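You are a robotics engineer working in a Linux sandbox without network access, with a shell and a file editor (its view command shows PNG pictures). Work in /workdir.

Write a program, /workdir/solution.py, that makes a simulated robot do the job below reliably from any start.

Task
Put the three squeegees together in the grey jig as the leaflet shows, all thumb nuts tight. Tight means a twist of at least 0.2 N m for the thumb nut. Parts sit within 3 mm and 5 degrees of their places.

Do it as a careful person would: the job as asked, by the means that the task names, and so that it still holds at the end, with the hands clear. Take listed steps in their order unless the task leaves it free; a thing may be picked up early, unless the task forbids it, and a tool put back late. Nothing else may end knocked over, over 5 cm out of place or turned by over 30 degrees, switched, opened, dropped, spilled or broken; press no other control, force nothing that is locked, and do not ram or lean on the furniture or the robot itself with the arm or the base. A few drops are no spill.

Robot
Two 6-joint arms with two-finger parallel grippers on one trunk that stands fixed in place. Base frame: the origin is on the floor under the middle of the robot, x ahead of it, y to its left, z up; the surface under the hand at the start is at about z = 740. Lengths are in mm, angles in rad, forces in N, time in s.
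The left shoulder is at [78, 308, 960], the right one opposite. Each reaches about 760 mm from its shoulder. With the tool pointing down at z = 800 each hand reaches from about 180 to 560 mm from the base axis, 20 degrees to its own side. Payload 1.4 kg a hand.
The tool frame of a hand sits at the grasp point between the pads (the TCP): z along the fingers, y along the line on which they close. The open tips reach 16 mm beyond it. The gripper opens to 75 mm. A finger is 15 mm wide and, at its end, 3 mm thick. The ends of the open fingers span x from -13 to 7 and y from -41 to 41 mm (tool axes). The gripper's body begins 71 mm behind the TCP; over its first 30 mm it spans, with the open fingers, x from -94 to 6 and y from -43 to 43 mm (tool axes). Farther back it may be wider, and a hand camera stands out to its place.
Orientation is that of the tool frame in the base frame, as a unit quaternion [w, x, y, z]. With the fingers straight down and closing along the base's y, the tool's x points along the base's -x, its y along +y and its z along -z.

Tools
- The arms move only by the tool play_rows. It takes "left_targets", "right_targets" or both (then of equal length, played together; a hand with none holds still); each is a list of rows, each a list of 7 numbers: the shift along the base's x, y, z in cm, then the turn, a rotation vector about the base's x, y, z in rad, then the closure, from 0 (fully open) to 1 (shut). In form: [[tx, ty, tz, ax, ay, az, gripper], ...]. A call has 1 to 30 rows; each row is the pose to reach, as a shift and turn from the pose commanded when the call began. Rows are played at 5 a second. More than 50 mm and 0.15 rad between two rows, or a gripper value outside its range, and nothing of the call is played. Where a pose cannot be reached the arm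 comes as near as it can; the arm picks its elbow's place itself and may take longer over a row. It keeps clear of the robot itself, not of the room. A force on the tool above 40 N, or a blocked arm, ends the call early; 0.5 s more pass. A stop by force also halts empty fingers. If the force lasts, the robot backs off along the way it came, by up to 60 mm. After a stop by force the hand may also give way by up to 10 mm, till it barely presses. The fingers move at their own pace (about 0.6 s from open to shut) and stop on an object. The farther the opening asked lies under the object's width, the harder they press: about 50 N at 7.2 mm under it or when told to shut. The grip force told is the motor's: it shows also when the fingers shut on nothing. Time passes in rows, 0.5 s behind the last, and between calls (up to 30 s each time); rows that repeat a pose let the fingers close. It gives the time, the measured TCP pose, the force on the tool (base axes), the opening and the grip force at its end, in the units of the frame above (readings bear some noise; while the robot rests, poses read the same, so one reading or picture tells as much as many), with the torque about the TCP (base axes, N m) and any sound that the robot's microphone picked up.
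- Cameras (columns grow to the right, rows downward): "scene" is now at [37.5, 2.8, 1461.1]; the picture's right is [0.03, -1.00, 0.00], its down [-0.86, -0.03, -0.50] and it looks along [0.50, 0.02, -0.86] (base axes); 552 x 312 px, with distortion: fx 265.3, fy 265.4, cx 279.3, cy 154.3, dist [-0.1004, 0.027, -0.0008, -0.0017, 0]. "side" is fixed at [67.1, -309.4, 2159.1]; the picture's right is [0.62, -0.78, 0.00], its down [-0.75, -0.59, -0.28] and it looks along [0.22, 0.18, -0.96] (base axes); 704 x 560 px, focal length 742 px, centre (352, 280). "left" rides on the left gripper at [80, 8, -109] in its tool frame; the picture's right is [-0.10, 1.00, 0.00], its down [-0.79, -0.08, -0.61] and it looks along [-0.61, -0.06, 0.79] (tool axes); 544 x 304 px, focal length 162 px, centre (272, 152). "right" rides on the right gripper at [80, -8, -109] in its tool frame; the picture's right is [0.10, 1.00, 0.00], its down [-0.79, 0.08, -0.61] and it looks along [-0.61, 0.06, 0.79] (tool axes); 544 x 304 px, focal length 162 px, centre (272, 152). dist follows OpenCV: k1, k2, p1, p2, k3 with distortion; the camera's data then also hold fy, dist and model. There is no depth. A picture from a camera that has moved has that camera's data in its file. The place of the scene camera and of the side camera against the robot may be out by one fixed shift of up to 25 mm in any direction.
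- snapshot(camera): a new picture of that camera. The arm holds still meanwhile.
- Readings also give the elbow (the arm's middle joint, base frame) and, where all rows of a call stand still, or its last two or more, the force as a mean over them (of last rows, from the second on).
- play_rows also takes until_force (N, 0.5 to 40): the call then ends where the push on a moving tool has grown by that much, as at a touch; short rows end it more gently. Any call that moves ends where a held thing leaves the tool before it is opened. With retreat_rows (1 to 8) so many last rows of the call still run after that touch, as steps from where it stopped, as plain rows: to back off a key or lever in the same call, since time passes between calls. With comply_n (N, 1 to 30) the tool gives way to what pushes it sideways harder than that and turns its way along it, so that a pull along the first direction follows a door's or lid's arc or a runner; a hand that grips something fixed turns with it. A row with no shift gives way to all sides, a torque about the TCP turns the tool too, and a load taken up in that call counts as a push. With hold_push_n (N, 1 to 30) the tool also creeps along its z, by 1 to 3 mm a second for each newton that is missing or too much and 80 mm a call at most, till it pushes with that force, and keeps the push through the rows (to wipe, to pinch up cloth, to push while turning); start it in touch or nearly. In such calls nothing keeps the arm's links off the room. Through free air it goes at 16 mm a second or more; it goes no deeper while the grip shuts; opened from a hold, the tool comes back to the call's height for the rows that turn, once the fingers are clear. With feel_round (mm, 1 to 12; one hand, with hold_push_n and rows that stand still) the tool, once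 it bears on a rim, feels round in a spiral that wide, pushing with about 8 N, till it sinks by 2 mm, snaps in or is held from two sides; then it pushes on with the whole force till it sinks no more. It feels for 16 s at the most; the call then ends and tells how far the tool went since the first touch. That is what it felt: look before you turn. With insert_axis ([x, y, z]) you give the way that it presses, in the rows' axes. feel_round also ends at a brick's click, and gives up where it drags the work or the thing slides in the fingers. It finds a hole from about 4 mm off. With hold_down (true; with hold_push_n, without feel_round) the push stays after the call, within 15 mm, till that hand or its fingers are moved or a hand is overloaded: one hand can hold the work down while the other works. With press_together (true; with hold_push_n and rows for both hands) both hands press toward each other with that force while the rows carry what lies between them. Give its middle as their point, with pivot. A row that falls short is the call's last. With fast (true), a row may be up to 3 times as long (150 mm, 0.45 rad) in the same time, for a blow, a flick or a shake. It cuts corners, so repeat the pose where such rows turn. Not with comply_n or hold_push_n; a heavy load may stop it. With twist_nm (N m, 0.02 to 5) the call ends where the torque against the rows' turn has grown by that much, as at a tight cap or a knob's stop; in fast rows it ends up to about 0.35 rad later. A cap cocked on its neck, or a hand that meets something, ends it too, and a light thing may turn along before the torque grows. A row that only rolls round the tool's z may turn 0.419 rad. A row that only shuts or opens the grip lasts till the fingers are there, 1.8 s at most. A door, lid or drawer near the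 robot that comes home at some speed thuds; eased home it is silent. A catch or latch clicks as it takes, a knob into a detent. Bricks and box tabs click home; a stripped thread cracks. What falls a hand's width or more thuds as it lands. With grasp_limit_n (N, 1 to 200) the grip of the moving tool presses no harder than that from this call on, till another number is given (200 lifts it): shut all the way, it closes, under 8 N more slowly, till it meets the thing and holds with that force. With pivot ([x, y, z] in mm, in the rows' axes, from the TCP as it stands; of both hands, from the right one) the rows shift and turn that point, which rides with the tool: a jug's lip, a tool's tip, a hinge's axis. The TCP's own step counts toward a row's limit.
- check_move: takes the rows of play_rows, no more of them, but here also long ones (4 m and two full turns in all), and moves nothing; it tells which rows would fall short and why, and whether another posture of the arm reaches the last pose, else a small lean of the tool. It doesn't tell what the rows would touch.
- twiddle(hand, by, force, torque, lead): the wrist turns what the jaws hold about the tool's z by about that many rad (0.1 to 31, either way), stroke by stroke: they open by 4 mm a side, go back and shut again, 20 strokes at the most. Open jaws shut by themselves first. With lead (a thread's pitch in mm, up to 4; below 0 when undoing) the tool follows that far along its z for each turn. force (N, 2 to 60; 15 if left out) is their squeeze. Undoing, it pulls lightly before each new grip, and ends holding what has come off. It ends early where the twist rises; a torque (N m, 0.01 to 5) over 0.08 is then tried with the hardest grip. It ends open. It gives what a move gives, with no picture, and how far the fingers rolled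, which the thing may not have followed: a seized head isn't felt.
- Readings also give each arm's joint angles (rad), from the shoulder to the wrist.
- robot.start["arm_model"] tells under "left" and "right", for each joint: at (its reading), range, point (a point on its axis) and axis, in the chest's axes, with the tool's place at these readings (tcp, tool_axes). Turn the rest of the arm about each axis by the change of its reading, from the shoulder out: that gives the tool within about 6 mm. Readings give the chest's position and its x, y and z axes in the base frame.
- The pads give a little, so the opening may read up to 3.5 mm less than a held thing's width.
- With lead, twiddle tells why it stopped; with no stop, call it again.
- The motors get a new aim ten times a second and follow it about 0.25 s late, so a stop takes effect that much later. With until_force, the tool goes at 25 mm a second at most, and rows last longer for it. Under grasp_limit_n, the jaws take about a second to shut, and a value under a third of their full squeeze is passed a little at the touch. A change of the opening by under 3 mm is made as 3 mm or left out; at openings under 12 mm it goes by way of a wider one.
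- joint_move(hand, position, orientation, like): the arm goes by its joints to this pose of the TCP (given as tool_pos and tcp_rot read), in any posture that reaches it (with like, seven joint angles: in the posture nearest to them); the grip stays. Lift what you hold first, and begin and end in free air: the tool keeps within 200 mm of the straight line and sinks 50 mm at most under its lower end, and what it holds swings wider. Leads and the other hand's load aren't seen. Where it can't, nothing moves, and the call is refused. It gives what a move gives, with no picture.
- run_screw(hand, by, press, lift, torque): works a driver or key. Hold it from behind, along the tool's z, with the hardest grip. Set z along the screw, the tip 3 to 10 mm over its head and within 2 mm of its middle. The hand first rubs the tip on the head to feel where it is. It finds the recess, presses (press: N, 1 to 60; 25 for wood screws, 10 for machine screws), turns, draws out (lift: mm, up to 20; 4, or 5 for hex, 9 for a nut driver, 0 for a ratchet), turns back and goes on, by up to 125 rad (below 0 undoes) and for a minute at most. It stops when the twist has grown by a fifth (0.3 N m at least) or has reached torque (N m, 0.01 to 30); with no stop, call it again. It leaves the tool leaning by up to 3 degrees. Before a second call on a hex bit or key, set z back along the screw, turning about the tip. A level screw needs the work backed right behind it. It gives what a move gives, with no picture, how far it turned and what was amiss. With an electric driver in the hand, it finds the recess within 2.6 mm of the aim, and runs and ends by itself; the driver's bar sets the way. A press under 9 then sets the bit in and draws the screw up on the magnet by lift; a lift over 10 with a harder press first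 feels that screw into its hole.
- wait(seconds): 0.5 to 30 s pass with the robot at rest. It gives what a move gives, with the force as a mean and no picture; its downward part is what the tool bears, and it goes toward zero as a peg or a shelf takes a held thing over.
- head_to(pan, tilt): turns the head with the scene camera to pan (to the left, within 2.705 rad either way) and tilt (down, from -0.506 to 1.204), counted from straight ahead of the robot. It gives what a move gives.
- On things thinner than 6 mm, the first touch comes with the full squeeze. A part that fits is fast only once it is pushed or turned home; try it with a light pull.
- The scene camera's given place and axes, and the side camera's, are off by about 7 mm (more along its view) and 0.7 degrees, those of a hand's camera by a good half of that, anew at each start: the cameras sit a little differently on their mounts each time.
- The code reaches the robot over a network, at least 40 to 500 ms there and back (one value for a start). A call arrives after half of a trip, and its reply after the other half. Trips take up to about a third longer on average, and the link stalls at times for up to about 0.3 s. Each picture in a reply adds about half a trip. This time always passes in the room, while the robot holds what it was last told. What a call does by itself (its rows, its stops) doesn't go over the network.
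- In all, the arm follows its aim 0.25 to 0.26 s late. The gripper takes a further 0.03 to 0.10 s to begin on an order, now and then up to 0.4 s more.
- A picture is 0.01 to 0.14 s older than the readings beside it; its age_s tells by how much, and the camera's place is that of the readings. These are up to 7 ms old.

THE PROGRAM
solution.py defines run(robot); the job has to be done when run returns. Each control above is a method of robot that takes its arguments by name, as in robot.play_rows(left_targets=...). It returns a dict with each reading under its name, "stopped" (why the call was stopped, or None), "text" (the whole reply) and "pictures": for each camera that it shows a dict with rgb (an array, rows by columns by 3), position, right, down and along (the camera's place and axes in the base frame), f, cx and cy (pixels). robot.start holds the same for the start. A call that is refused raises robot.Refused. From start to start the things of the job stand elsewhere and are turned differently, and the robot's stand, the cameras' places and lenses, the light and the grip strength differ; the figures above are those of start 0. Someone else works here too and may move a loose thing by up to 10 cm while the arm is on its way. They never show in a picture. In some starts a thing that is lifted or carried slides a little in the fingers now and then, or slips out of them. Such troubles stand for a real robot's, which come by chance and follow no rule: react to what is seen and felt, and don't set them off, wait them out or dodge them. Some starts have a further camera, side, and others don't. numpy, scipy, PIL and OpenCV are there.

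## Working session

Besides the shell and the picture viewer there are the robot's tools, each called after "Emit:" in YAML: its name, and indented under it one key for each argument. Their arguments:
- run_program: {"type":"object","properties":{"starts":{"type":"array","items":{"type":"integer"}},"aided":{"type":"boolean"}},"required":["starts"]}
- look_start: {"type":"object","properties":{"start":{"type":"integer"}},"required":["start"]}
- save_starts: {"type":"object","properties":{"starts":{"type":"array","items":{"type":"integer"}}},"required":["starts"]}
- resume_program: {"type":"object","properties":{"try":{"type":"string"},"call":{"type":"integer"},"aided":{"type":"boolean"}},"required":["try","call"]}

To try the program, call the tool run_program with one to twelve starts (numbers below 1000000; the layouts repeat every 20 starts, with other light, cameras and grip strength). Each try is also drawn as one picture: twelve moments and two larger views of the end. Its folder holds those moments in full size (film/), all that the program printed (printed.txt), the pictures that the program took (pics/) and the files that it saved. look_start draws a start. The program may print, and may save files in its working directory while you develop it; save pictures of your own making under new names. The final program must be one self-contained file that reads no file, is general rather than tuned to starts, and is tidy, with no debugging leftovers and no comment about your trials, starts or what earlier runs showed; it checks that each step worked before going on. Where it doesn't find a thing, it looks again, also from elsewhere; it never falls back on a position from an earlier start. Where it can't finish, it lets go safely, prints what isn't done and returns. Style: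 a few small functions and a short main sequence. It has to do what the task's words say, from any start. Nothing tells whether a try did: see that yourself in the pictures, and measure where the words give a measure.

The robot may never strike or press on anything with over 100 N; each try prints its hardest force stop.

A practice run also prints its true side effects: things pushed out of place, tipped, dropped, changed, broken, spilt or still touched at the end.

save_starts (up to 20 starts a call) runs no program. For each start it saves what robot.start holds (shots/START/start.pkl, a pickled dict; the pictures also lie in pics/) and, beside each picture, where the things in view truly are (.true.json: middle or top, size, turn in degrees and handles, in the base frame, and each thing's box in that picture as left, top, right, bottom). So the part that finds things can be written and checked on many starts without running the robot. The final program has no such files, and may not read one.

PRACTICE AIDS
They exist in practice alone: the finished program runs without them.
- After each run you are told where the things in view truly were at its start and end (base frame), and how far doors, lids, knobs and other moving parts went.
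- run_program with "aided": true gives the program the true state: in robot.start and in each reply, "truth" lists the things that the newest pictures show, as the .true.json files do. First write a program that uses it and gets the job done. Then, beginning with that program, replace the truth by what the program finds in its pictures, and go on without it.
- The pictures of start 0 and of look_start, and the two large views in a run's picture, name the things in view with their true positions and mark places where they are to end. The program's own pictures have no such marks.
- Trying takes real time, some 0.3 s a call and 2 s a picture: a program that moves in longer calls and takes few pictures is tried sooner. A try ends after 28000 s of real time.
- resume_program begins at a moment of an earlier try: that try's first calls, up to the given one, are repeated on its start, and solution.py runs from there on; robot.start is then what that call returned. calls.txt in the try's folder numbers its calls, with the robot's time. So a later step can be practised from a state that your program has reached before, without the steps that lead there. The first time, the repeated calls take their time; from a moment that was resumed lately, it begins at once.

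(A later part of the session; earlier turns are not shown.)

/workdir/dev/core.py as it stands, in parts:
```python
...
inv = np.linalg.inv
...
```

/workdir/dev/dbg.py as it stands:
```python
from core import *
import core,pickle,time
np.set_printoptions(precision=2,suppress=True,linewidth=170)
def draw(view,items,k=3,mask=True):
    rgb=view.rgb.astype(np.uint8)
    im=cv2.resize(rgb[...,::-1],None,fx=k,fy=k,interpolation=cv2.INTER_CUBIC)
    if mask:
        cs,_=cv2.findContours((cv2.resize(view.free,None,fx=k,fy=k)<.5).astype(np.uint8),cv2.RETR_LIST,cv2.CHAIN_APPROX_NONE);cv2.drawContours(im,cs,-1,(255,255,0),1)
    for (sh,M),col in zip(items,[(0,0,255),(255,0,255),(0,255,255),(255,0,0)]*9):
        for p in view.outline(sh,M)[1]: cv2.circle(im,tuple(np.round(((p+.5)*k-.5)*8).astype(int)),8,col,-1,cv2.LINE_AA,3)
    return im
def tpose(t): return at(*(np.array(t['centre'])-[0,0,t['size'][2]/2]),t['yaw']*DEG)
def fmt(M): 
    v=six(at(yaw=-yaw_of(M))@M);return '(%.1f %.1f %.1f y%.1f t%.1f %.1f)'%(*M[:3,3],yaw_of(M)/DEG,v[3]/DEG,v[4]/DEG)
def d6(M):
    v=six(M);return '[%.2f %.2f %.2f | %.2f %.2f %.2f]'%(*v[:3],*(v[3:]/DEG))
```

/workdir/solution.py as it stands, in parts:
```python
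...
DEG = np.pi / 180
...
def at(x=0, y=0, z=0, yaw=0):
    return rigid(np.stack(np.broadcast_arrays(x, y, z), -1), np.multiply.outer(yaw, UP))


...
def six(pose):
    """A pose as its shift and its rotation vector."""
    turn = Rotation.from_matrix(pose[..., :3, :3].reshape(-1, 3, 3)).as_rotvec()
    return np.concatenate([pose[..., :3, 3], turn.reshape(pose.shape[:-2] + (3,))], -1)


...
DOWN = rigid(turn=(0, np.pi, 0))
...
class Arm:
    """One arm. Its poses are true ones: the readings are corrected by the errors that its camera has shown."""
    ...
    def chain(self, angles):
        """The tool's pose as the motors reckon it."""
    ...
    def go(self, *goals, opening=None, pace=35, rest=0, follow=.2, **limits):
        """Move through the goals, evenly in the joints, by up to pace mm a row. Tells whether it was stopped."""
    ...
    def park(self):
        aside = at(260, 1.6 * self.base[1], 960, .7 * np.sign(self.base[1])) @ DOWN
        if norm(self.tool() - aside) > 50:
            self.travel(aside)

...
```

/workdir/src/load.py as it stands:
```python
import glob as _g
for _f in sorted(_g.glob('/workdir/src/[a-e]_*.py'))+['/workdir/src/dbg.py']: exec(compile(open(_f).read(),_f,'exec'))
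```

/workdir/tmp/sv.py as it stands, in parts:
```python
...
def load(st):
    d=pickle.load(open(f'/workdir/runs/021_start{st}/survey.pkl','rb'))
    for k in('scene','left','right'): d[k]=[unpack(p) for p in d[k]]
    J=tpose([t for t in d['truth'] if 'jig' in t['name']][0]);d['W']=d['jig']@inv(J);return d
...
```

```bash
cd /workdir && cat src/e_steps.py; cat src/x_dev.py src/dbg.py
```

```text
# ---------------------------------------------------------------- taking and placing

def lower(arm, goal, force=4):
    """Go gently down to the goal or to a touch. A stop may be the joints' friction, so it has to come twice."""
    for _ in range(3):
        before = arm.tool()[2, 3]
        if not arm.go(goal, pace=2.5, until_force=force) or before - arm.tool()[2, 3] < 1.5:
            break
    log('  lowered', d6(inv(goal @ DOWN) @ arm.tool() @ DOWN), arm.read('contact_force'), arm.reply['stopped']) #D


def pick(part, plan, width):
    """Take the part and lift it. Gives its pose in the tool's frame."""
    arm, pose = plan.arm, plan.source
    arm.travel(raised(pose @ plan.grip, 28), opening=width + 14)
    for reach in (10, 4, 4):
        view = arm.look()
        found = part.fit(view, [pose], (8, 8, 4, .01, .01, part.spread[5]), reach)
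        shot('pick', view, part, found, pose) #D
        if found.share < .45:
            raise Trouble(f'the {part.name} is not where it was')
        pose = found.pose
        if norm(arm.tool() - raised(pose @ plan.grip, 15)) < 1.2:
            break
        arm.go(raised(pose @ plan.grip, 15))
    lower(arm, pose @ plan.grip, 6)
    short = (arm.tool() - pose @ plan.grip)[2, 3]
    if short > 5:
        raise Trouble(f'the fingers do not get down to the {part.name}')
    arm.go(opening=0, rest=3)
    log('  gripped', round(short, 1), arm.read('grip_width'), d6(plan.grip @ inv(arm.tool()) @ pose)) #D
    check_grip(arm, part, width)
    arm.go(raised(arm.tool(), 45), pace=15)
    check_grip(arm, part, width)
    return inv(raised(pose @ plan.grip, short)) @ pose


def check_grip(arm, part, width):
    if not width - 4.5 < arm.read('grip_width') < width + 2:
        raise Trouble(f'the {part.name} is not in the fingers')


def let_go(arm, height=30):
    arm.go(opening=min(75, arm.read('grip_width') + 12), rest=2)
    arm.go(raised(arm.tool(), height), pace=15)


def set_down(arm, goal):
    arm.travel(raised(goal, 15))
    lower(arm, raised(goal, -2))
    let_go(arm)


def see_hold(view, arm, part, hold):
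    """The part's pose in the fingers, in which it may have slid. It is then left out of the picture."""
    check_grip(arm, part, part.width)
    tool = arm.tool()
    found = part.fit(view, [tool @ hold], (3, .5, 1, .01, .04, .008), 5)
    shot('hold', view, part, found, tool @ hold) #D
    if found.share < .5:
        slides = tool @ hold @ at(np.arange(-16, 17, 8))
        found = part.fit(view, slides, (5, .5, 4, .01, .2, .008), 8)
        shot('slid', view, part, found, tool @ hold) #D
    if found.share < .4:
        raise Trouble(f'the {part.name} does not show in the fingers')
    view.cover(part.shape.points(found.pose))
    return inv(tool) @ found.pose


def gap(part, pose, seat):
    """How far the part's ends are from their places, at most: across and in height."""
    ends = np.outer((-1, 1), [max(part.size[0] / 2 - 20, 0), 0, 0])
    miss = apply(pose, ends) - apply(seat, ends)
    return norm(miss[:, :2], axis=1).max(), miss[:, 2].max()


def insert(bench, part, plan, hold):
    """Line the held part up over its seat and lower it. Where it doesn't go in, try a little to the side."""
    arm, twin, seen = plan.arm, inv(bench.jig @ part.seat) @ plan.goal, hold
    arm.travel(raised(plan.goal @ inv(hold), part.hover + 12))
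    for aside in (0, 0), (1, 0), (-1, 0), (0, 1), (0, -1), (2, 0), (-2, 0), (1, 1), (-1, -1), (1, -1), (-1, 1):
        for _ in range(5):
            view = arm.look()
            seen = see_hold(view, arm, part, hold)
            seat = bench.see_seat(view, part) @ twin @ at(*np.multiply(aside, 1.2))
            across, height = gap(part, arm.tool() @ seen, seat)
            log('  line', aside, round(across, 2), round(height, 1), d6(inv(seat) @ arm.tool() @ seen)) #D
            if across < .5 and height < part.hover + 3:
                break
            arm.go(raised(seat, part.hover) @ inv(seen))
        lower(arm, raised(seat, part.release - 1) @ inv(seen))
        view = arm.look()
        seen = see_hold(view, arm, part, hold)
        across, height = gap(part, arm.tool() @ seen, bench.see_seat(view, part) @ twin)
        log('  down', round(across, 2), round(height, 1)) #D
        if across < 3 and height < (part.release + part.hover) / 2 - 3.5:
            return let_go(arm)
        arm.go(raised(seat, part.hover) @ inv(seen), pace=10)
    raise Trouble(f'the {part.name} does not go into its place')


def seen_gap(bench, arm, part):
    """The gap between a part that was let go and its seat."""
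    view = arm.look()
    seat = bench.see_seat(view, part, part)
    found = part.fit(view, [seat, raised(seat, 5)], (.5, .5, 5, .01, .04, .008), 4)
    shot('seated', view, part, found, seat) #D
    return gap(part, found.pose, seat) if found.share > .4 else (np.inf, np.inf)


def press_home(part, plan):
    """Press on a strip with the shut fingers. Tells how far above its seat it stays."""
    arm, touch = plan.arm, raised(plan.goal @ plan.grip, part.size[2] + 1)
    arm.go(raised(touch, 25), opening=0)
    lower(arm, raised(touch, -3), 6)
    height = (arm.tool() - touch)[2, 3]
    log('  pressed', round(height, 1)) #D
    let_go(arm)
    return height


def check_seated(bench, part, plan):
    across, height = seen_gap(bench, plan.arm, part)
    if isinstance(part, (Rubber, Bar)) and across < 2.5 and height > 2.5:
        height = press_home(part, plan)
    if across > 2.5 or height > part.slack:
        raise Trouble(f'the {part.name} does not sit in its place')


# ---------------------------------------------------------------- bringing things within reach

def drag(arm, start, end, opening):
    """Take the fingers, and what lies in their way, from one pose to another. The joints' give is made up for."""
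    arm.travel(raised(start, 20), opening=opening)
    lower(arm, start)
    way, lag = six(inv(start) @ end), 0
    steps = int(norm(way[:3]) / 8) + 1
    for share in np.minimum(np.arange(1, steps + 4) / steps, 1):
        wanted = arm.solve(start @ from_six(share * way))[0]
        if arm.go(arm.within_reach(arm.tool(wanted + lag)), pace=8, follow=0):
            break
        lag += .6 * (wanted - arm.angles())
        log('  drag', round(share, 2), (arm.tool() - arm.tool(wanted))[:3, 3], arm.read('contact_force'), (arm.tool(wanted + lag) - arm.tool(wanted))[:3, 3]) #D
    arm.go(rigid(5 * unit((start - end)[:3, 3])) @ arm.tool(), pace=10)
    arm.go(raised(arm.tool(), 30), pace=15)


def pull_nearer(bench, pose, shape, hook, distance):
    """Pull a thing towards the robot by an edge at the hook, with the straight side of two open fingers."""
    back = 0 if pose[0, 1] > 0 else np.pi
    for grip in grips(hook, 0, [back + np.pi / 2], LEANS[5:]):
        if plan := bench.plan(pose[None], grip[None], (at(-distance) @ pose)[None]):
            break
    else:
        raise Trouble('a thing lies out of reach')
    log(' pull', plan.arm.side, fmt(pose @ plan.grip @ DOWN)) #D
    bench.use(plan.arm).travel(raised(pose @ plan.grip, 45), opening=75)
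    view = plan.arm.look()
    found = fit(view, shape, pose, (10, 10, 6, .02, .02, .1), 10)
    shot('pull', view, shape, found, pose) #D
    if found.share < .5:
        raise Trouble('a thing is not where it was')
    start = at(*found.pose[:3, 3], yaw_of(found.pose)) @ plan.grip
    drag(plan.arm, start, at(-distance) @ start, 75)


def fetch_jig(bench):
    """The far studs are beyond the hands' reach, so the empty jig is pulled nearer by its short slot."""
    jig = bench.find_jig()
    beyond = jig[0, 3] - np.mean([arm.base[0] for arm in bench.arms]) - 315
    if beyond > 15:
        bench.home = jig if bench.home is None else bench.home
        pull_nearer(bench, jig, JIG, (0, SLOT_Y[0] - np.sign(jig[0, 1]) * (SLOT_HALF - 15), PLATE + 1), beyond + 10)
        raise Trouble('the jig does not come nearer')


def return_jig(bench):
    """Push the jig back to where it stood."""
    jig = bench.find_jig()
    way = np.zeros(3) if bench.home is None else bench.home[:3, 3] - jig[:3, 3]
    if norm(way) > 25:
        options = grips((0, -np.sign(jig[0, 1]) * 165, 8), 0)
        plan = bench.plan(jig[None], options, (rigid(way + 10 * unit(way)) @ jig)[None])
        if plan is None:
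            raise Trouble('the jig is out of reach')
        drag(plan.arm, jig @ plan.grip, plan.goal @ plan.grip, 0)
        raise Trouble('the jig does not go back')


def resting(shape, poses, height):
    """The poses, set down on a level."""
    return raised(poses, height - shape.points(poses)[..., 2].min(-1))


def plan_stopover(bench, part, pose):
    """A handle goes to a free place on its mat, by its ridge or a stud; a nut onto the jig's plate, as upright as may be."""
    if isinstance(part, Handle):
        goals = free_places(bench.overview(), part, yaw_of(bench.jig))
        goals = np.concatenate([goals @ at(yaw=yaw) for yaw in (0, np.pi)])
        studs = [grips((side * STUD_X[part.slot], STUD_Y, 24), 7, (-np.pi / 2, np.pi / 2)) for side in (-1, 1)]
        for options, width in ((part.grips, part.width), (np.concatenate(studs), 6)):
            if plan := bench.plan(pose[None], options, goals):
                return plan, width
    else:
        upright = tilt_of(pose) < 20 * DEG
        sources = pose @ at(yaw=ALL_ROUND if upright else heading(pose[2]) + np.array([0, np.pi]))
        options = grips((0, 0, 11), 5.5, [0], LEANS if upright else np.arange(-180, 180, 5) * DEG)
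        stand = min((bench.jig @ at(x, -75, PLATE) for x in (-97, 97)), key=lambda place: abs(place[1, 3]))
        for tilt in np.array([0, 10, 20, 30, 50, 90, 105]) * DEG:
            goals = np.concatenate([stand @ at(yaw=ALL_ROUND) @ rigid(turn=(0, way * tilt, 0)) for way in (-1, 1)])
            if plan := bench.plan(sources, options, resting(part.shape, goals, stand[2, 3])):
                return plan, part.width
    raise Trouble(f'the {part.name} lies out of reach')


def rearrange(bench, part, pose):
    """Make a part that can't go straight to its seat easier to take."""
    if isinstance(part, (Rubber, Bar)):
        return pull_nearer(bench, pose, part.shape, (0, np.sign(pose[0, 1]) * (part.width / 2 + 13), 2), 65)
    plan, width = plan_stopover(bench, part, pose)
    log(' stopover', plan.arm.side, fmt(plan.source @ plan.grip @ DOWN), fmt(plan.goal), fmt(plan.goal @ plan.grip @ DOWN), round(plan.effort, 2)) #D
    set_down(bench.use(plan.arm), plan.goal @ inv(pick(part, plan, width)))


# ---------------------------------------------------------------- the steps

TIGHT = .35                                 # N m: well over the 0.2 that is asked, as the wrist's reading is coarse


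def prepare_arm(bench, arm):
    jig = bench.find_jig()
    if not calibrate(arm, jig) or norm(bench.find_jig() - jig) > 6:
        raise Trouble(f"the {arm.side} hand's views of the jig disagree")


def place(bench, part):
    bench.find_jig()
    pose = bench.find(part)
    askew = tilt_of(pose) > (8 * DEG if isinstance(part, Nut) else 25 * DEG)
    pose = at(*pose[:3, 3], yaw_of(pose)) if tilt_of(pose) < (8 if isinstance(part, Nut) else 3) * DEG else pose
    twins = at(yaw=part.twins)
    plan = None if askew else bench.plan(pose @ twins, part.grips, bench.jig @ part.seat @ twins)
    if plan is None:
        rearrange(bench, part, pose)
        raise Trouble(f'the {part.name} cannot be taken as it lies')
    log(' plan', plan.arm.side, fmt(plan.source @ plan.grip @ DOWN), fmt(plan.goal @ plan.grip @ DOWN), round(plan.effort, 2)) #D
    bench.use(plan.arm)
    hold = pick(part, plan, part.width)
    try:
        insert(bench, part, plan, hold)
    except Trouble:
        if plan.arm.read('grip_width') > 4:
            set_down(plan.arm, plan.source @ inv(hold))
        raise
    check_seated(bench, part, plan)
    bench.fitted.append(part)


def line_up(bench, arm, nut):
    """Bring the open fingers round the nut. Gives the tool's poses along a stroke, which keep the wrist over it."""
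    place = (bench.jig @ nut.seat)[:3, 3]
    stroke = grips((0, 0, 12), 5.5, heading(place[:2] - arm.base) + np.arange(112.5, -113, -7.5) * DEG, [10 * DEG])
    stroke = stroke[arm.reaches(at(*place) @ stroke)]
    if len(stroke) < 15:
        raise Trouble(f'the {nut.name} is out of reach')
    middle = stroke[len(stroke) // 2]
    arm.travel(at(*place + 28 * UP) @ middle, opening=40)
    for _ in range(2):
        place = bench.see_seat(arm.look(), nut)[:3, 3]
        arm.go(at(*place + 22 * UP) @ middle)
    lower(arm, at(*place) @ middle)
    return raised(at(*place) @ stroke, np.linspace(0, -1, len(stroke)))


def regrip(arm, nut, stroke):
    """Take the nut anew at the stroke's start. Gives the twist that is read while the wrist turns nothing."""
    arm.go(opening=40, rest=2)
    reached = norm(stroke[:, :3, 0] - arm.tool()[:3, 0], axis=1).argmin()
    arm.go(*stroke[reached::-1], stroke[1])
    idle = arm.read('wrist_torque')[2]
    arm.go(opening=0, rest=2)
    check_grip(arm, nut, nut.width)
    return idle


def turn_tight(arm, nut, stroke):
    """One stroke. Where the nut resists it is turned on in steps, as the hand springs back from a stop."""
    idle = regrip(arm, nut, stroke)
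    stopped = arm.go(*stroke[2:], twist_nm=.25)
    log('  stroke', len(stroke), norm(stroke[:, :3, 0] - arm.tool()[:3, 0], axis=1).argmin(), round(idle, 2), arm.read('wrist_torque')[2], arm.read('contact_force'), stopped) #D
    if stopped or arm.read('wrist_torque')[2] - idle > .2:
        idle = regrip(arm, nut, stroke)
        for pose in stroke[2:14]:
            arm.go(pose, rest=2, follow=0)
            log('   step', round(idle, 2), arm.read('wrist_torque')[2], round(yaw_of(inv(pose @ DOWN) @ arm.tool() @ DOWN) / DEG, 1), arm.read('contact_force')) #D
            if arm.read('wrist_torque')[2] - idle > TIGHT:
                for q in stroke[norm(stroke - pose, axis=(1, 2)).argmin() + 1:][:EXTRA]: #D
                    arm.go(q, rest=2, follow=0); log('   more', arm.read('wrist_torque')[2], round(yaw_of(inv(q @ DOWN) @ arm.tool() @ DOWN) / DEG, 1), arm.read('contact_force')) #D
                return True
    return False


def tighten(bench, nut):
    arm = bench.use(bench.nearer_arm(bench.jig @ nut.seat))
    stroke = line_up(bench, arm, nut)
    if not any(turn_tight(arm, nut, stroke) for _ in range(450 // len(stroke))):
        raise Trouble(f'the {nut.name} does not get tight')
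    let_go(arm)
    if seen_gap(bench, arm, nut)[1] > 4:
        raise Trouble(f'the {nut.name} does not come down to its bar')


def persist(step, bench, *things, tries=8):
    """Do a step; after a trouble, let go and begin it again."""
    for remaining in range(tries - 1, -1, -1):
        try:
            log('==', step.__name__, *(getattr(thing, 'name', '') for thing in things), 't', max(arm.reply['clock'] for arm in bench.arms)) #D
            return step(bench, *things)
        except Trouble as trouble:
            log('TROUBLE', trouble) #D
            for arm in bench.arms:
                if arm.closure == 1:
                    let_go(arm)
            if not remaining:
                raise
class Spy:
    def __init__(s,r,n=0): s.r=r;s.start=r.start;s.n=n
    def __getattr__(s,k):
        def f(**kw):
            s.n+=1;rep=getattr(s.r,k)(**kw);s.last=rep
            if k=='snapshot': rep['pictures'][kw['camera']]['call']=s.n
            if rep.get('stopped') and not('until_force' in kw or 'twist_nm' in kw): log('STOP',s.n,rep['stopped'])
            for l in rep.get('text','').splitlines():
                if any(w in l for w in('sound','short','heard','microphone')): log('TEXT',s.n,l[:200])
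            return rep
        return f
LOG=open('log.txt','w');SHOTS=[];SPY=[None]
def log(*a): print(*a,file=LOG,flush=True)
def shot(tag,view,thing,found,guess):
    shape=getattr(thing,'shape',thing);name=getattr(thing,'name','')
    log('   ~%d'%view.data['call'],tag,name,round(found.share,2),d6(inv(guess)@found.pose),fmt(found.pose) if tag in('examine','pull') else '')
    pts,spots,_=view.outline(shape,found.pose)
    SHOTS.append(dict(tag=tag,name=name,call=view.data['call'],cam=view.pose,grey=view.grey,free=np.packbits(view.free>.5),guess=guess,pose=found.pose,share=found.share,spots=spots.astype(np.float32)))
def checkpoint(b,k):
    pickle.dump(dict(start={q:v for q,v in START.items()},jig=b.jig,home=b.home,grey=b.grey,fitted=[PARTS.index(p) for p in b.fitted],k=k,
        arms=[(a.errors,a.grey,a.aim,a.closure) for a in b.arms]),open('state_%d.pkl'%b.robot.n,'wb'));log('CHECKPOINT',b.robot.n)
def steps(b):
    S=[(prepare_arm,a) for a in b.arms]+[(fetch_jig,)]
    for p in PARTS:
        S.append((place,p))
        if isinstance(p,Nut): S.append((tighten,p))
    return S+[(return_jig,)]
def run(robot):
    global START
    t0=time.time();k0=0
    if RESUME:
        st=pickle.load(open('/workdir/runs/%s/state_%d.pkl'%RESUME,'rb'));spy=Spy(robot,RESUME[1]);now=robot.start;START=spy.start=st['start'];b=Bench(spy)
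        b.jig,b.home,b.grey,b.fitted,k0=st['jig'],st['home'],st['grey'],[PARTS[i] for i in st['fitted']],st['k']
        for a,s in zip(b.arms,st['arms']): a.errors,a.grey,a.aim,a.closure=s;a.reply=now
    else: b=Bench(Spy(robot));START=robot.start
    try:
        for k,(f,*a) in enumerate(steps(b)):
            if k<k0 or k in SKIP: continue
            if k>=2:
                b.robot.wait(seconds=.5);checkpoint(b,k)
            if k>=STOP: break
            persist(f,b,*a,tries=TRIES)
    except Trouble as e: print('NOT DONE',e)
    finally:
        pickle.dump(SHOTS,open('shots.pkl','wb'));print('real',round(time.time()-t0),'cpu',round(time.process_time()))
    for a in b.arms: a.park()
import sys,pickle,time,json,glob,os
np.set_printoptions(precision=2,suppress=True,linewidth=170)
def draw(view,items,k=3,mask=False):
    rgb=np.clip(view.rgb,0,255).astype(np.uint8)
    im=cv2.resize(rgb[...,::-1],None,fx=k,fy=k,interpolation=cv2.INTER_CUBIC)
    if mask:
        cs,_=cv2.findContours((cv2.resize(view.free,None,fx=k,fy=k)<.5).astype(np.uint8),cv2.RETR_LIST,cv2.CHAIN_APPROX_NONE);cv2.drawContours(im,cs,-1,(255,255,0),1)
    for (sh,M),col in zip(items,[(0,0,255),(255,0,255),(0,255,255),(255,0,0)]*9):
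        for p in view.outline(sh,M)[1]: cv2.circle(im,tuple(np.round(((p+.5)*k-.5)*8).astype(int)),7,col,-1,cv2.LINE_AA,3)
    return im
def tpose(t): return at(*(np.array(t['centre'])-[0,0,t['size'][2]/2]),t['yaw']*DEG)
def fmt(M):
    v=six(at(yaw=-yaw_of(M))@M);return '(%.1f %.1f %.1f y%.1f t%.1f %.1f)'%(*M[:3,3],yaw_of(M)/DEG,v[3]/DEG,v[4]/DEG)
def d6(M):
    v=six(M);return '[%.1f %.1f %.1f | %.1f %.1f %.1f]'%(*v[:3],*(v[3:]/DEG))
def tile(ims,cols):
    H=max(i.shape[0] for i in ims);W=max(i.shape[1] for i in ims)
    ims=[cv2.copyMakeBorder(i,0,H-i.shape[0],0,W-i.shape[1],0) for i in ims]
    while len(ims)%cols: ims.append(np.zeros_like(ims[0]))
    return np.vstack([np.hstack(ims[r:r+cols]) for r in range(0,len(ims),cols)])
def scatter(x,y,c=None,title='',W=230,H=170):
    im=np.full((H,W,3),255,np.uint8);x,y=np.array(x,float),np.array(y,float);c=np.zeros(len(x)) if c is None else np.array(c,float)
    n=lambda v:(v-v.min())/(np.ptp(v)+1e-9)
    col=cv2.applyColorMap((n(c)*255).astype(np.uint8)[None],cv2.COLORMAP_JET)[0]
    for a,b,k in zip(n(x),n(y),col): cv2.circle(im,(int(8+a*(W-16)),int(H-20-b*(H-42))),2,k.tolist(),-1)
    cv2.putText(im,'%s y%.1f..%.1f'%(title,y.min(),y.max()),(2,12),0,.38,(0,0,0));cv2.putText(im,'x %.0f..%.0f'%(x.min(),x.max()),(2,H-4),0,.38,(0,0,0))
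    cv2.rectangle(im,(0,0),(W-1,H-1),(150,150,150));return im
```

```bash
cd /workdir && cat tmp/rep.py tmp/ins.py tmp/sh.py tmp/rv.py; ls runs | tail -20; python3 tmp/rep.py 029 | cut -c1-220 | head -80
```

```text
# rep.py run : short report of each start of a run
import sys,glob,re
for d in sorted(glob.glob('/workdir/runs/'+sys.argv[1]+'*')):
    try: L=open(d+'/log.txt').read().splitlines()
    except Exception: print(d,'no log');continue
    out=[];cur='';ck=''
    for l in L:
        if l.startswith('CHECKPOINT'): ck=l.split()[1]
        if l.startswith('=='): cur=re.sub(r"squeegee's | t [\d.]+$",'',l[3:])
        if l.startswith('TROUBLE') and not any(w in l for w in('cannot be taken','come nearer','go back')): out.append('[%s %s] %s'%(ck,cur,l[8:]))
        if l.startswith(('STOP','TEXT')): out.append('[%s %s] %s'%(ck,cur,re.sub(r'[\d.]+','',l.replace('out of reach, approached as far as the arm can','')) [:75] if l[0]=='T' else l[:75]))
    hops=sum(1 for l in L if l.startswith('  down'))-sum(1 for l in L if 'seated' in l and l.startswith('   ~'))
    print(d.split('/')[-1],'steps',sum(l.startswith('==') for l in L),'stopovers',sum(l.startswith(' stopover') for l in L),'pulls',sum(l.startswith(' pull') for l in L),'hops',sum(1 for a,b in zip(L,L[1:]) if a.startswith('  down') and 'hold' in b),'last:',cur)
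    prev=None
    for o in out:
        if o!=prev: print('   ',o)
        prev=o
import sys,glob,re
for d in sorted(glob.glob('/workdir/runs/'+sys.argv[1]+'*')):
    L=open(d+'/log.txt').read().splitlines();cur='';out=[];n=0
    def flush():
        if out: print(d[-3:],cur,'|',' '.join(out[:4]),'...%d'%len(out) if len(out)>4 else '')
    for l in L:
        if l.startswith('=='): flush();out=[];cur=re.sub(r"place |squeegee's | t [\d.]+$",'',l[3:])
        if l.startswith(' plan'): m=re.findall(r'\(([^)]*)\)',l)[1].split();cur+=' %s lean%.0f'%(l.split()[1][0],float(m[5]))
        if l.startswith('  line'): line=l.split(')')[1].split()[0];n+=1
        if l.startswith('  lowered'): low=l.split('[')[1].split()[:3]
        if l.startswith('  down'): out.append('{n%d a%s L%s D%s}'%(n,line,','.join(low),'/'.join(l.split()[1:])));n=0
    flush()
# sh.py run [filters: tag / call numbers / lo-hi] : montage of logged fits
import sys,pickle,glob,cv2,numpy as np
run=glob.glob('/workdir/runs/'+sys.argv[1]+'*')[0];S=pickle.load(open(run+'/shots.pkl','rb'));A=sys.argv[2:]
opt=dict(a.split('=') for a in A if '=' in a);A=[a for a in A if '=' not in a]
k=float(opt.get('k',2));cols=int(opt.get('c',3));crop=list(map(int,opt.get('crop','130,40,420,260').split(',')))
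tags=[a for a in A if not a[0].isdigit()];calls=set()
for a in A:
    if a[0].isdigit(): lo,hi=(a.split('-')*2)[:2];calls|=set(range(int(lo),int(hi)+1))
sel=[s for s in S if (not tags or s['tag'] in tags) and (not calls or s['call'] in calls) and opt.get('n','') in s['name']]
ims={}
sys.path.insert(0,'/workdir/tmp');from pm import picmap;PM=picmap(run)
for s in sel:
    f=[PM[s['call']]]
    if not f: continue
    if s['call'] not in ims: ims[s['call']]=[cv2.resize(cv2.imread(f[0]),None,fx=k,fy=k,interpolation=cv2.INTER_CUBIC),[],None]
    im,t,_=ims[s['call']];col=[(0,0,255),(255,0,255),(255,255,0),(255,0,0)][len(t)%4];t.append('%s %.2f'%(s['tag'],s['share']))
    if len(s['spots']): ims[s['call']][2]=s['spots'].mean(0)
    if 'raw' not in opt:
        for p in s['spots']: cv2.circle(im,tuple(np.round(((p+.5)*k-.5)*8).astype(int)),5,col,-1,cv2.LINE_AA,3)
out=[]
for c,(im,t,m) in ims.items():
    x0,y0,x1,y1=crop
    if 'r' in opt and m is not None:
        r=int(opt['r']);x0,y0=int(np.clip(m[0]-r,0,544-2*r)),int(np.clip(m[1]-r,0,304-2*r));x1,y1=x0+2*r,y0+2*r
    im=im[int(y0*k):int(y1*k),int(x0*k):int(x1*k)].copy();cv2.putText(im,'%d '%c+' '.join(t),(3,14),0,.45,(0,255,255),1);out.append(im)
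H=max(i.shape[0] for i in out);W=max(i.shape[1] for i in out);out=[cv2.copyMakeBorder(i,0,H-i.shape[0],0,W-i.shape[1],0) for i in out[:int(opt.get('max',24))]]
while len(out)%cols: out.append(out[0]*0)
cv2.imwrite('/workdir/tmp/m.png',np.vstack([np.hstack(out[r:r+cols]) for r in range(0,len(out),cols)]));print(len(out))
exec(open('/workdir/src/load.py').read())
sys.path.insert(0,'/workdir/tmp');from pm import picmap
def log(*a):pass
def shot(*a):pass
def rundir(r): return glob.glob('/workdir/runs/'+r+'*')[0]
def shots(r):
    run=rundir(r);S=pickle.load(open(run+'/shots.pkl','rb'));PM=picmap(run)
    for s in S: s['file']=PM.get(s['call']);s['run']=os.path.basename(run)
    return S
def picture(f):
    d=json.load(open(f[:-4]+'.json'));d['rgb']=cv2.imread(f)[...,::-1].copy();return d
def view_of(s):
    v=View(picture(s['file']),s['cam'],s['grey']);v.free=np.unpackbits(s['free'])[:v.free.size].reshape(v.free.shape).astype(np.float32);return v
PART={p.name:p for p in PARTS}
def grey3(a): return cv2.cvtColor((np.clip(a,0,1)*255).astype(np.uint8),cv2.COLOR_GRAY2BGR)
def bgr(v): return np.clip(v.rgb[...,::-1],0,255).astype(np.uint8)
022_start23
022_start35
023_start23
023_start35
024_start0
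025_start10
025_start15
025_start18
025_start2
025_start7
025_start9
026_start1
027_start1
028_start1
029_start100
029_start102
029_start103
029_start105
029_start107
029_start109
029_start100 steps 32 stopovers 2 pulls 3 hops 23 last: return_jig
    [657 place short right nut] TEXT  left hand : row  (row : the arm would meet the robot's body; short by
    [657 place short right nut] TEXT  left hand : row  (row : joint  at its end ( is at the shoulder); shor
    [657 place short right nut] the short squeegee's right nut does not go into its place
    [1358 place long right nut] the long squeegee's right nut does not go into its place
    [1706 return_jig] TEXT  left hand : row  (row : the arm would meet the robot's body; short by
    [1706 return_jig] TEXT  left hand : row  (row : the arm can't take that pose from this postur
    [1706 return_jig] a place is out of the left arm's reach
    [1706 return_jig] TEXT  left hand : row  (row : the arm can't take that pose from this postur
029_start102 steps 7 stopovers 0 pulls 5 hops 0 last: fetch_jig
029_start103 steps 25 stopovers 4 pulls 4 hops 12 last: place long bar
    [165 place long handle] the long handle is not where it was
    [323 place long rubber] a thing is not where it was
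    [323 place long rubber] the long rubber does not go into its place
    [661 place long bar] the jig is not where it was
029_start105 steps 11 stopovers 1 pulls 1 hops 1 last: place long handle
    [184 place long handle] STOP 228 stopped in row 20 (left hand): the held thing left the tool; the c
    [184 place long handle] the long handle is not in the fingers
    [184 place long handle] the long handle is not to be found
029_start107 steps 33 stopovers 5 pulls 4 hops 18 last: place long left nut
    [71 fetch_jig] STOP 93 stopped in row 1 (right hand): the force on the tool passed its lim
    [344 place long rubber] a thing is not where it was
    [544 place short left nut] STOP 563 stopped in row 3 (left hand): the held thing left the tool; the co
    [1123 place long left nut] the long squeegee's left nut does not go into its place
    [1123 place long left nut] the long squeegee's left nut does not sit in its place
    [1123 place long left nut] the long squeegee's left nut is not where it was
029_start109 steps 7 stopovers 0 pulls 5 hops 0 last: fetch_jig
```

View /workdir/start0/pics/000_side.png

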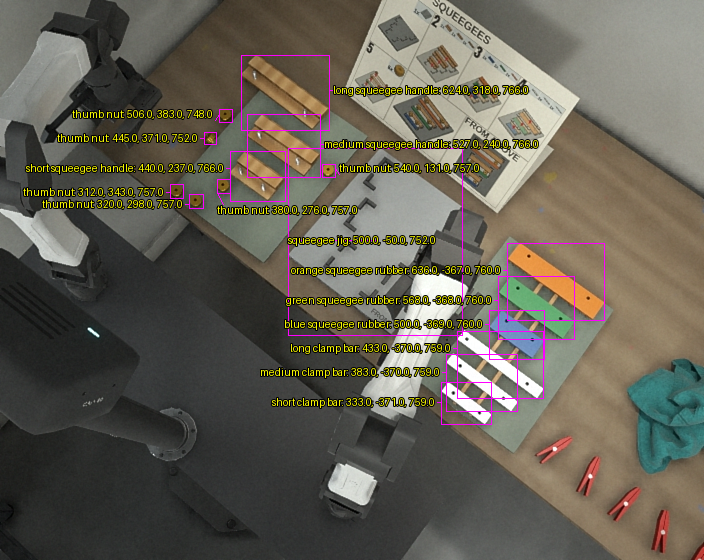

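```bash
cd /workdir && ls runs/029_start105 | head -30; for r in 027_start1 028_start1 029_start100 029_start107; do echo $r; grep -A1 CHECKPOINT runs/$r/log.txt | grep -v '^--' | paste - - | awk '{printf "%s:%s_%s_%s ", $2,$4,$5,$7}'; echo; done; python3 tmp/ins.py 029 | grep -i nut | cut -c1-230
```

```text
calls.txt
film
film.png
log.txt
pics
printed.txt
shots.pkl
solution.py
state_101.pkl
state_134.pkl
state_184.pkl
state_74.pkl
027_start1
205:place_short_t 238:place_medium_t 268:place_long_t 327:place_short_t 353:place_medium_t 383:place_long_t 
028_start1
384:place_long_t 414:place_short_left 446:tighten_short_left 516:place_short_right 543:tighten_short_right 619:__ 
029_start100
73:fetch_jig_t_ 122:place_short_t 153:place_medium_t 188:place_long_t 246:place_short_t 282:place_medium_t 320:place_long_t 377:place_short_t 410:place_medium_t 440:place_long_t 479:place_short_left 575:tighten_short_left 657:place_short_right 862:tighten_short_right 946:place_medium_left 1020:tighten_medium_left 1101:place_medium_right 1159:tighten_medium_right 1240:place_long_left 1275:tighten_long_left 1358:place_long_right 1628:tighten_long_right 1706:return_jig_t_ 
029_start107
71:fetch_jig_t_ 100:place_short_t 130:place_medium_t 183:place_long_t 271:place_short_t 307:place_medium_t 344:place_long_t 443:place_short_t 471:place_medium_t 507:place_long_t 544:place_short_left 612:tighten_short_left 694:place_short_right 727:tighten_short_right 807:place_medium_left 865:tighten_medium_left 947:place_medium_right 1042:tighten_medium_right 1123:place_long_left 
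100 short left nut l lean-0 | {n5 a0.99 L0.2,0.1,7.6 D0.02/9.6} {n5 a0.69 L-0.2,-0.5,6.9 D0.87/9.7} {n5 a0.68 L0.4,0.1,7.7 D1.16/9.6} {n5 a0.99 L-0.3,-0.0,7.6 D1.41/9.5} ...6
100 short right nut l lean-0 | {n5 a17.6 L21.1,-1.5,-7.8 D18.41/8.9} {n5 a17.9 L22.4,1.3,-8.5 D8.5/0.1} {n5 a19.24 L22.1,-1.3,-8.2 D18.05/10.5} {n5 a18.45 L22.0,-1.8,-7.7 D17.89/10.7} ...11
100 short right nut l lean-0 | {n5 a2.15 L0.7,-0.6,8.2 D0.47/10.4} {n2 a0.21 L0.9,-0.9,1.2 D2.3/3.8} 
100 medium left nut l lean-0 | {n5 a1.02 L0.6,-0.2,2.5 D4.27/0.9} {n5 a0.48 L-1.2,1.1,12.0 D2.54/12.8} {n4 a0.46 L1.2,0.6,10.9 D3.94/7.2} {n5 a2.5 L0.5,-0.4,2.3 D0.76/4.8} 
100 medium right nut l lean-10 | {n2 a0.18 L0.9,0.1,5.0 D1.39/7.1} {n5 a4.12 L2.7,-1.2,12.1 D1.82/13.5} {n5 a3.31 L1.1,0.5,4.9 D1.42/7.0} 
100 long left nut l lean-0 | {n5 a1.2 L0.7,-0.8,2.6 D1.87/4.7} 
100 long right nut r lean-0 | {n3 a0.39 L1.9,-1.1,5.5 D2.27/8.9} {n5 a1.73 L-0.6,-0.3,5.4 D0.43/7.2} {n5 a1.59 L-0.3,0.5,5.2 D2.11/7.5} {n5 a3.09 L0.4,-0.7,6.2 D3.11/8.3} ...11
100 long right nut r lean-0 | {n5 a5.21 L-0.7,-0.1,10.7 D4.94/7.5} {n5 a2.91 L0.0,0.6,6.6 D1.86/7.7} {n5 a4.97 L0.0,-0.2,4.9 D1.96/1.2} 
107 short left nut l lean0 | {n3 a0.31 L0.5,-0.1,2.7 D4.93/2.4} {n5 a2.04 L0.2,1.0,1.7 D0.38/4.4} 
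107 short right nut l lean0 | {n5 a0.43 L0.5,0.9,2.0 D0.51/4.3} 
107 medium left nut l lean0 | {n5 a1.26 L-1.1,-0.2,5.1 D2.63/2.4} 
107 medium right nut l lean-5 | {n5 a1.98 L-0.1,-0.2,5.1 D1.63/8.2} {n5 a1.63 L-0.8,0.3,4.3 D1.35/7.9} {n3 a0.48 L0.1,-0.0,3.4 D1.36/7.7} {n5 a0.12 L-0.9,-0.1,5.2 D1.4/7.9} ...6
107 long left nut l lean-10 | {n4 a0.26 L2.0,-0.5,11.1 D1.43/14.3} {n3 a0.26 L1.8,0.8,12.4 D1.27/14.6} {n3 a0.42 L-0.6,-0.2,4.8 D1.65/7.1} {n5 a1.77 L-0.2,2.1,9.3 D4.81/7.3} ...11
107 long left nut l lean-5 | {n5 a1.06 L-0.6,-0.8,0.0 D1.49/2.5} 
107 long left nut l lean-5 | {n5 a1.96 L0.5,-0.0,1.1 D1.29/3.4} 
107 long left nut l lean-5 | {n4 a0.34 L0.0,0.2,1.8 D1.58/3.8} 
```

```bash
cd /workdir && cat runs/029_start105/printed.txt | tail -5; grep -n "step\|more" runs/029_start100/log.txt | head -40 | cut -c1-100; sed -n '/CHECKPOINT 184/,$p' runs/029_start105/log.txt | head -24 | cut -c1-250
```

```text
NOT DONE the long handle is not to be found
real 893 cpu 102
604:   step -0.02 0.18 1.4 [-0.6 -0.3 -0.1]
605:   step -0.02 0.3 2.0 [-0.4 -0.3 -0.8]
606:   step -0.02 0.4 2.6 [ 0.  -1.4  2.1]
607:   more 0.44 2.8 [ 0.2 -0.5  0. ]
608:   more 0.31 2.0 [ 0.3 -0.7  0.2]
609:   more 0.14 0.9 [0.5 1.6 0.3]
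1099:   step 0.01 0.33 1.7 [-0.2 -0.4  0.4]
1100:   step 0.01 0.32 2.1 [ 1.  -0.2 -0.5]
1101:   step 0.01 0.18 1.2 [-0.9 -0.4  0.8]
1102:   step 0.01 0.11 0.8 [ 0.6 -0.2  0.2]
1103:   step 0.01 0.32 1.9 [-0.1 -0.1  0.5]
1104:   step 0.01 0.44 3.0 [0.7 0.4 1.5]
1105:   more 0.32 2.5 [-0.1  0.  -0.2]
1106:   more 0.14 1.4 [ 0.2  0.7 -0.1]
1107:   more 0.2 1.2 [-0.3  0.8  0.3]
1242:   step 0.0 0.2 1.6 [1.  0.4 2.4]
1243:   step 0.0 0.26 2.0 [ 0.7 -0.9  1.8]
1244:   step 0.0 0.45 2.6 [ 0.6 -2.4  1.4]
1245:   more 0.38 2.6 [ 0.5 -1.4  1.1]
1246:   more 0.15 1.3 [ 1.5 -1.3  1.1]
1247:   more 0.2 1.5 [ 1.2 -1.   1. ]
1346:   step -0.01 0.2 0.7 [ 0.5 -0.8  0.9]
1347:   step -0.01 0.24 1.3 [0.9 0.1 0.1]
1348:   step -0.01 0.4 1.8 [ 0.7 -0.4  3.4]
1349:   more 0.49 2.3 [-0.2 -0.5  2.1]
1350:   more 0.32 1.3 [-0.5 -0.4  0. ]
1351:   more 0.19 0.8 [-0.1 -0.2  0.8]
1412:   step -0.01 0.2 1.9 [-0.1 -0.2  0.7]
1413:   step -0.01 0.31 2.6 [-0.1 -0.5  1.1]
1414:   step -0.01 0.43 3.3 [-1.3  0.5  0.8]
1415:   more 0.35 3.0 [-2.5  0.6  0.2]
1416:   more 0.27 2.0 [-0.1 -1.   1.5]
1417:   more 0.05 1.3 [-1.9  0.7 -1.1]
1822:   step -0.01 0.24 2.1 [ 0.4 -0.5 -0.5]
1823:   step -0.01 0.37 2.7 [-0.7 -1.2 -0.6]
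1824:   more 0.43 3.2 [-0.7 -1.3  0.2]
1825:   more 0.58 3.7 [ 0.8 -1.7 -0.4]
1826:   more 0.35 2.3 [1.2 0.3 0.3]
CHECKPOINT 184
== place long handle t 211.1
jig (382.9 135.9 740.0 y92.0 t-0.0 -0.0) 0.86
  spotted (646.0 428.0 749.0 y93.0 t0.0 0.0) 0.58
   ~192 examine long handle 0.78 [3.4 -6.7 4.6 | -0.8 1.9 178.0] (652.5 431.8 753.6 y-89.0 t1.2 0.5)
 stopover left (633.2 361.4 784.9 y1.0 t-0.0 -25.0) (424.0 416.0 749.0 y-88.0 t0.0 0.0) (405.8 345.3 780.3 y2.0 t0.0 -25.0) 1.06
   ~197 pick long handle 0.79 [0.7 -1.7 -2.1 | 0.9 0.6 0.5] 
   ~199 pick long handle 0.79 [2.6 0.2 1.6 | 0.1 -0.1 -0.5] 
   ~201 pick long handle 0.82 [0.0 0.3 -0.2 | 0.0 0.1 0.1] 
  lowered [0.6 -0.7 1.8 | 0.1 -0.1 0.0] [1.4 0.  0.6] None
  gripped 1.9 4.5 [-0.5 -0.3 -2.1 | 0.0 -0.0 -0.0]
  lowered [3.5 1.5 3.2 | 0.3 -0.4 -0.1] [-1.4 -0.6  0.5] stopped in row 2 (left hand): the force on the tool changed by as much as was asked; the commanded pose now lies on the row's line, as far along as the tool got
TROUBLE the long handle cannot be taken as it lies
== place long handle t 253.7
jig (382.9 136.0 740.0 y92.0 t-0.0 -0.0) 0.87
  spotted (424.0 418.0 749.0 y93.0 t0.0 0.0) 0.8
   ~217 examine long handle 0.79 [1.7 -0.7 1.4 | -0.5 0.0 179.9] (424.6 419.7 750.4 y-87.1 t0.0 0.3)
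 plan left (437.7 418.4 776.4 y92.9 t0.0 -0.0) (269.9 134.1 781.9 y-88.0 t0.0 0.0) 0.09
   ~219 pick long handle 0.95 [0.4 -1.4 -0.0 | -0.0 1.0 0.3] 
   ~221 pick long handle 0.66 [0.5 0.6 0.6 | 0.0 -0.2 -0.4] 
   ~223 pick long handle 0.86 [0.8 -0.7 -0.3 | -0.1 0.3 0.1] 
  lowered [-1.4 -0.8 -0.4 | 0.0 0.0 -0.1] [-0.3  1.1  0.7] None
  gripped -0.5 29.3 [-0.5 -0.6 0.6 | 0.2 0.2 -0.1]
STOP 228 stopped in row 20 (left hand): the held thing left the tool; the commanded pose is now the measured one
```

```bash
cd /workdir && cp -r src dev/src_029 && cat > tmp/exp1.py <<'EOF'
def rows_to(arm,goals):
    start=arm.chain(arm.aim)
    return np.c_[(goals[:,:3,3]-start[:3,3])/10,six(goals@inv(start))[:,3:],np.zeros(len(goals))].tolist()
def run(robot):
    arm=Arm(robot,'left');out=[]
    Arm(robot,'right').park()
    arm.go(at(330,100,860,-.6)@DOWN)
    for yaw in range(-150,61,30):
        for y in range(-140,181,40):
            xs=np.arange(340,139,-10);G=at(xs,y,790,np.full(len(xs),yaw*DEG))@DOWN
            try: r=robot.check_move(left_targets=rows_to(arm,G))
            except robot.Refused as e: r={'text':'REF '+str(e)}
            out.append((yaw,y,{k:v for k,v in r.items() if k!='pictures'}))
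    pickle.dump(out,open('cm.pkl','wb'))
    print(out[20])
EOF
cat src/[a-e]_*.py src/dbg.py tmp/exp1.py > solution.py; python3 -m py_compile solution.py; sed -n 1,12p runs/028_start1/calls.txt | cut -c1-150; cat src/load.py
```

```text
1 3.8 s play_rows
2 5.4 s head_to
3 5.7 s snapshot
4 10.1 s play_rows
5 10.5 s snapshot
6 13.1 s play_rows
7 13.5 s snapshot
8 16.8 s play_rows
9 17.1 s snapshot
10 19.7 s play_rows
11 20.1 s snapshot
12 23.0 s play_rows
import glob as _g
for _f in sorted(_g.glob('/workdir/src/[a-e]_*.py'))+['/workdir/src/dbg.py']: exec(compile(open(_f).read(),_f,'exec'))
```

Emit:
run_program:
  starts: [0]
  aided: true

```text
start 0: the program ran to its end; ended at 26 s after 74 calls; force stops 0; side effects: none; picture: runs/030_start0/film.png
truly, at the start (base frame, mm): squeegee jig middle [500.0, -50.0, 752.0], turned -90.0 degrees; long squeegee handle middle [624.0, 318.0, 766.0], turned -91.0 degrees; orange squeegee rubber middle [636.0, -367.0, 760.0], turned -89.0 degrees; long clamp bar middle [433.0, -370.0, 759.0], turned -89.0 degrees; medium squeegee handle middle [527.0, 240.0, 766.0], turned -88.0 degrees; green squeegee rubber middle [568.0, -368.0, 760.0], turned -89.0 degrees; medium clamp bar middle [383.0, -370.0, 759.0], turned -89.0 degrees; short squeegee handle middle [440.0, 237.0, 766.0], turned -88.0 degrees; blue squeegee rubber middle [500.0, -369.0, 760.0], turned -89.0 degrees; short clamp bar middle [333.0, -371.0, 759.0], turned -89.0 degrees; thumb nut middle [506.0, 383.0, 748.0], turned 176.0 degrees; thumb nut middle [445.0, 371.0, 752.0], turned 81.0 degrees; thumb nut middle [312.0, 343.0, 757.0], turned 95.0 degrees; thumb nut middle [540.0, 131.0, 757.0], turned -157.0 degrees; thumb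 nut middle [380.0, 276.0, 757.0], turned 171.0 degrees; thumb nut middle [320.0, 298.0, 757.0], turned -5.0 degrees
truly, at the end (base frame, mm): squeegee jig middle [500.0, -50.0, 752.0], turned -90.0 degrees; long squeegee handle middle [624.0, 318.0, 766.0], turned -91.0 degrees; orange squeegee rubber middle [636.0, -367.0, 760.0], turned -89.0 degrees; long clamp bar middle [433.0, -370.0, 759.0], turned -89.0 degrees; medium squeegee handle middle [527.0, 240.0, 766.0], turned -88.0 degrees; green squeegee rubber middle [568.0, -368.0, 760.0], turned -89.0 degrees; medium clamp bar middle [383.0, -370.0, 759.0], turned -89.0 degrees; short squeegee handle middle [440.0, 237.0, 766.0], turned -88.0 degrees; blue squeegee rubber middle [500.0, -369.0, 760.0], turned -89.0 degrees; short clamp bar middle [333.0, -371.0, 759.0], turned -89.0 degrees; thumb nut middle [506.0, 383.0, 748.0], turned 176.0 degrees; thumb nut middle [445.0, 371.0, 752.0], turned 81.0 degrees; thumb nut middle [312.0, 343.0, 757.0], turned 95.0 degrees; thumb nut middle [540.0, 131.0, 757.0], turned -157.0 degrees; thumb nut middle [380.0, 276.0, 757.0], turned 171.0 degrees; thumb nut middle [320.0, 298.0, 757.0], turned -5.0 degrees
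3, 14, 15, 16, 17, 18, 19, 20, 21 (row 13: the arm would meet the robot's body; short by 8.0 mm and 0.0 rad; no clear posture reaches the last pose from here)", 'truth': [{'name': 'squeegee jig', 'centre': [500.0, -50.0, 752.0], 'size': [260.0, 300.0, 24.0], 'yaw': -90.0, 'tilt': 0, 'foot_top_z': [740.0, 764.0]}, {'name': 'long squeegee handle', 'centre': [624.0, 318.0, 766.0], 'size': [200.0, 56.0, 34.0], 'yaw': -91.0, 'tilt': 0, 'foot_top_z': [749.0, 783.0]}, {'name': 'orange squeegee rubber', 'centre': [636.0, -367.0, 760.0], 'size': [200.0, 42.0, 7.0], 'yaw': -89.0, 'tilt': 0, 'foot_top_z': [757.0, 764.0]}, {'name': 'long clamp bar', 'centre': [433.0, -370.0, 759.0], 'size': [200.0, 22.0, 5.0], 'yaw': -89.0, 'tilt': 0, 'foot_top_z': [757.0, 762.0]}, {'name': 'medium squeegee handle', 'centre': [527.0, 240.0, 766.0], 'size': [150.0, 56.0, 34.0], 'yaw': -88.0, 'tilt': 0, 'foot_top_z': [749.0, 783.0]}, {'name': 'green squeegee rubber', 'centre': [568.0, -368.0, 760.0], 'size': [150.0, 42.0, 7.0], 'yaw': -89.0, 'tilt': 0, 'foot_top_z': [757.0, 764.0]}, {'name': 'medium clamp bar', 'centre': [383.0, -370.0, 759.0], 'size': [150.0, 22.0, 5.0], 'yaw': -89.0, 'tilt': 0, 'foot_top_z': [757.0, 762.0]}, {'name': 'short squeegee handle', 'centre': [440.0, 237.0, 766.0], 'size': [100.0, 56.0, 34.0], 'yaw': -88.0, 'tilt': 0, 'foot_top_z': [749.0, 783.0]}, {'name': 'blue squeegee rubber', 'centre': [500.0, -369.0, 760.0], 'size': [100.0, 42.0, 7.0], 'yaw': -89.0, 'tilt': 0, 'foot_top_z': [757.0, 764.0]}, {'name': 'short clamp bar', 'centre': [333.0, -371.0, 759.0], 'size': [100.0, 22.0, 5.0], 'yaw': -89.0, 'tilt': 0, 'foot_top_z': [757.0, 762.0]}, {'name': 'thumb nut', 'centre': [506.0, 383.0, 748.0], 'size': [26.0, 26.0, 16.0], 'yaw': 176.0, 'tilt': 0, 'foot_top_z': [740.0, 756.0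]}, {'name': 'thumb nut', 'centre': [445.0, 371.0, 752.0], 'size': [26.0, 26.0, 16.0], 'yaw': 81.0, 'tilt': 52, 'foot_top_z': [735.0, 768.0]}, {'name': 'thumb nut', 'centre': [312.0, 343.0, 757.0], 'size': [26.0, 26.0, 16.0], 'yaw': 95.0, 'tilt': 0, 'foot_top_z': [749.0, 765.0]}, {'name': 'thumb nut', 'centre': [540.0, 131.0, 757.0], 'size': [26.0, 26.0, 16.0], 'yaw': -157.0, 'tilt': 0, 'foot_top_z': [749.0, 765.0]}, {'name': 'thumb nut', 'centre': [380.0, 276.0, 757.0], 'size': [26.0, 26.0, 16.0], 'yaw': 171.0, 'tilt': 0, 'foot_top_z': [749.0, 765.0]}, {'name': 'thumb nut', 'centre': [320.0, 298.0, 757.0], 'size': [26.0, 26.0, 16.0], 'yaw': -5.0, 'tilt': 0, 'foot_top_z': [749.0, 765.0]}]})
```

```bash
cd /workdir && python3 - <<'EOF'
import pickle,re,numpy as np
O=pickle.load(open('runs/030_start0/cm.pkl','rb'))
print(O[20][2].keys());print(O[20][2]['text'][:400]);print([o[2]['text'][:300] for o in O if 'body' not in o[2]['text']][:3])
xs=np.arange(340,139,-10)
T={}
for yaw,y,r in O:
    t=r['text'];m=re.search(r'\(row (\d+): ([^;]*)',t)
    T.setdefault(yaw,[]).append('%4s%s'%(xs[int(m.group(1))-1],'b' if 'body' in m.group(2) else 'j' if 'joint' in m.group(2) else '?') if m else '   - ')
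print('y   ',' '.join('%5d'%y for y in range(-140,181,40)))
for k,v in T.items(): print('%4d'%k,' '.join(v))
EOF
```

```text
dict_keys(['stopped', 'text', 'left hand would fall short', 'truth'])
left hand would fall short: row 13, 14, 15, 16, 17, 18, 19, 20, 21 (row 13: the arm would meet the robot's body; short by 8.0 mm and 0.0 rad; no clear posture reaches the last pose from here)
['left hand would fall short: row 1, 2, 3, 9, 10, 11, 12, 13, 14, 15, 16, 17, 18, 19, 20, 21 (row 1: joint 4 at its end (1 is at the shoulder); short by 19.0 mm and 0.105 rad; no clear posture reaches the last pose from here)', "left hand would fall short: row 1, 2, 3, 4, 5, 6, 13, 14, 15, 16, 17, 18, 19, 20, 21 (row 1: the arm can't take that pose from this posture; short by 36.0 mm and 0.14 rad; no clear posture reaches the last pose from here)", "left hand would fall short: row 1, 2, 3, 4, 5, 6, 7, 14, 15, 16, 17, 18, 19, 20, 21 (row 1: the arm can't take that pose from this posture; short by 42.0 mm and 0.07 rad; no clear posture reaches the last pose from here)"]
y     -140  -100   -60   -20    20    60   100   140   180
-150  270b  270b  270b  270b  270b  270b  270b  270b  270b
-120  340j  260b  260b  260b  260b  260b  260b  260b  260b
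 -90  340?  220b  220b  220b  220b  220b  220b  220b  220b
 -60  340?  210b  210b  210b  210b  210b  210b  210b  210b
 -30  340j  190b  190b  190b  190b  190b  190b  190b  190b
   0  340?  160b  160b  160b  160b  160b  160b  160b  160b
  30  190b  190b  190b  190b  190b  190b  190b  190b  190b
  60  270j  250j  230j  210b  210b  210b  210b  210b  210b
```

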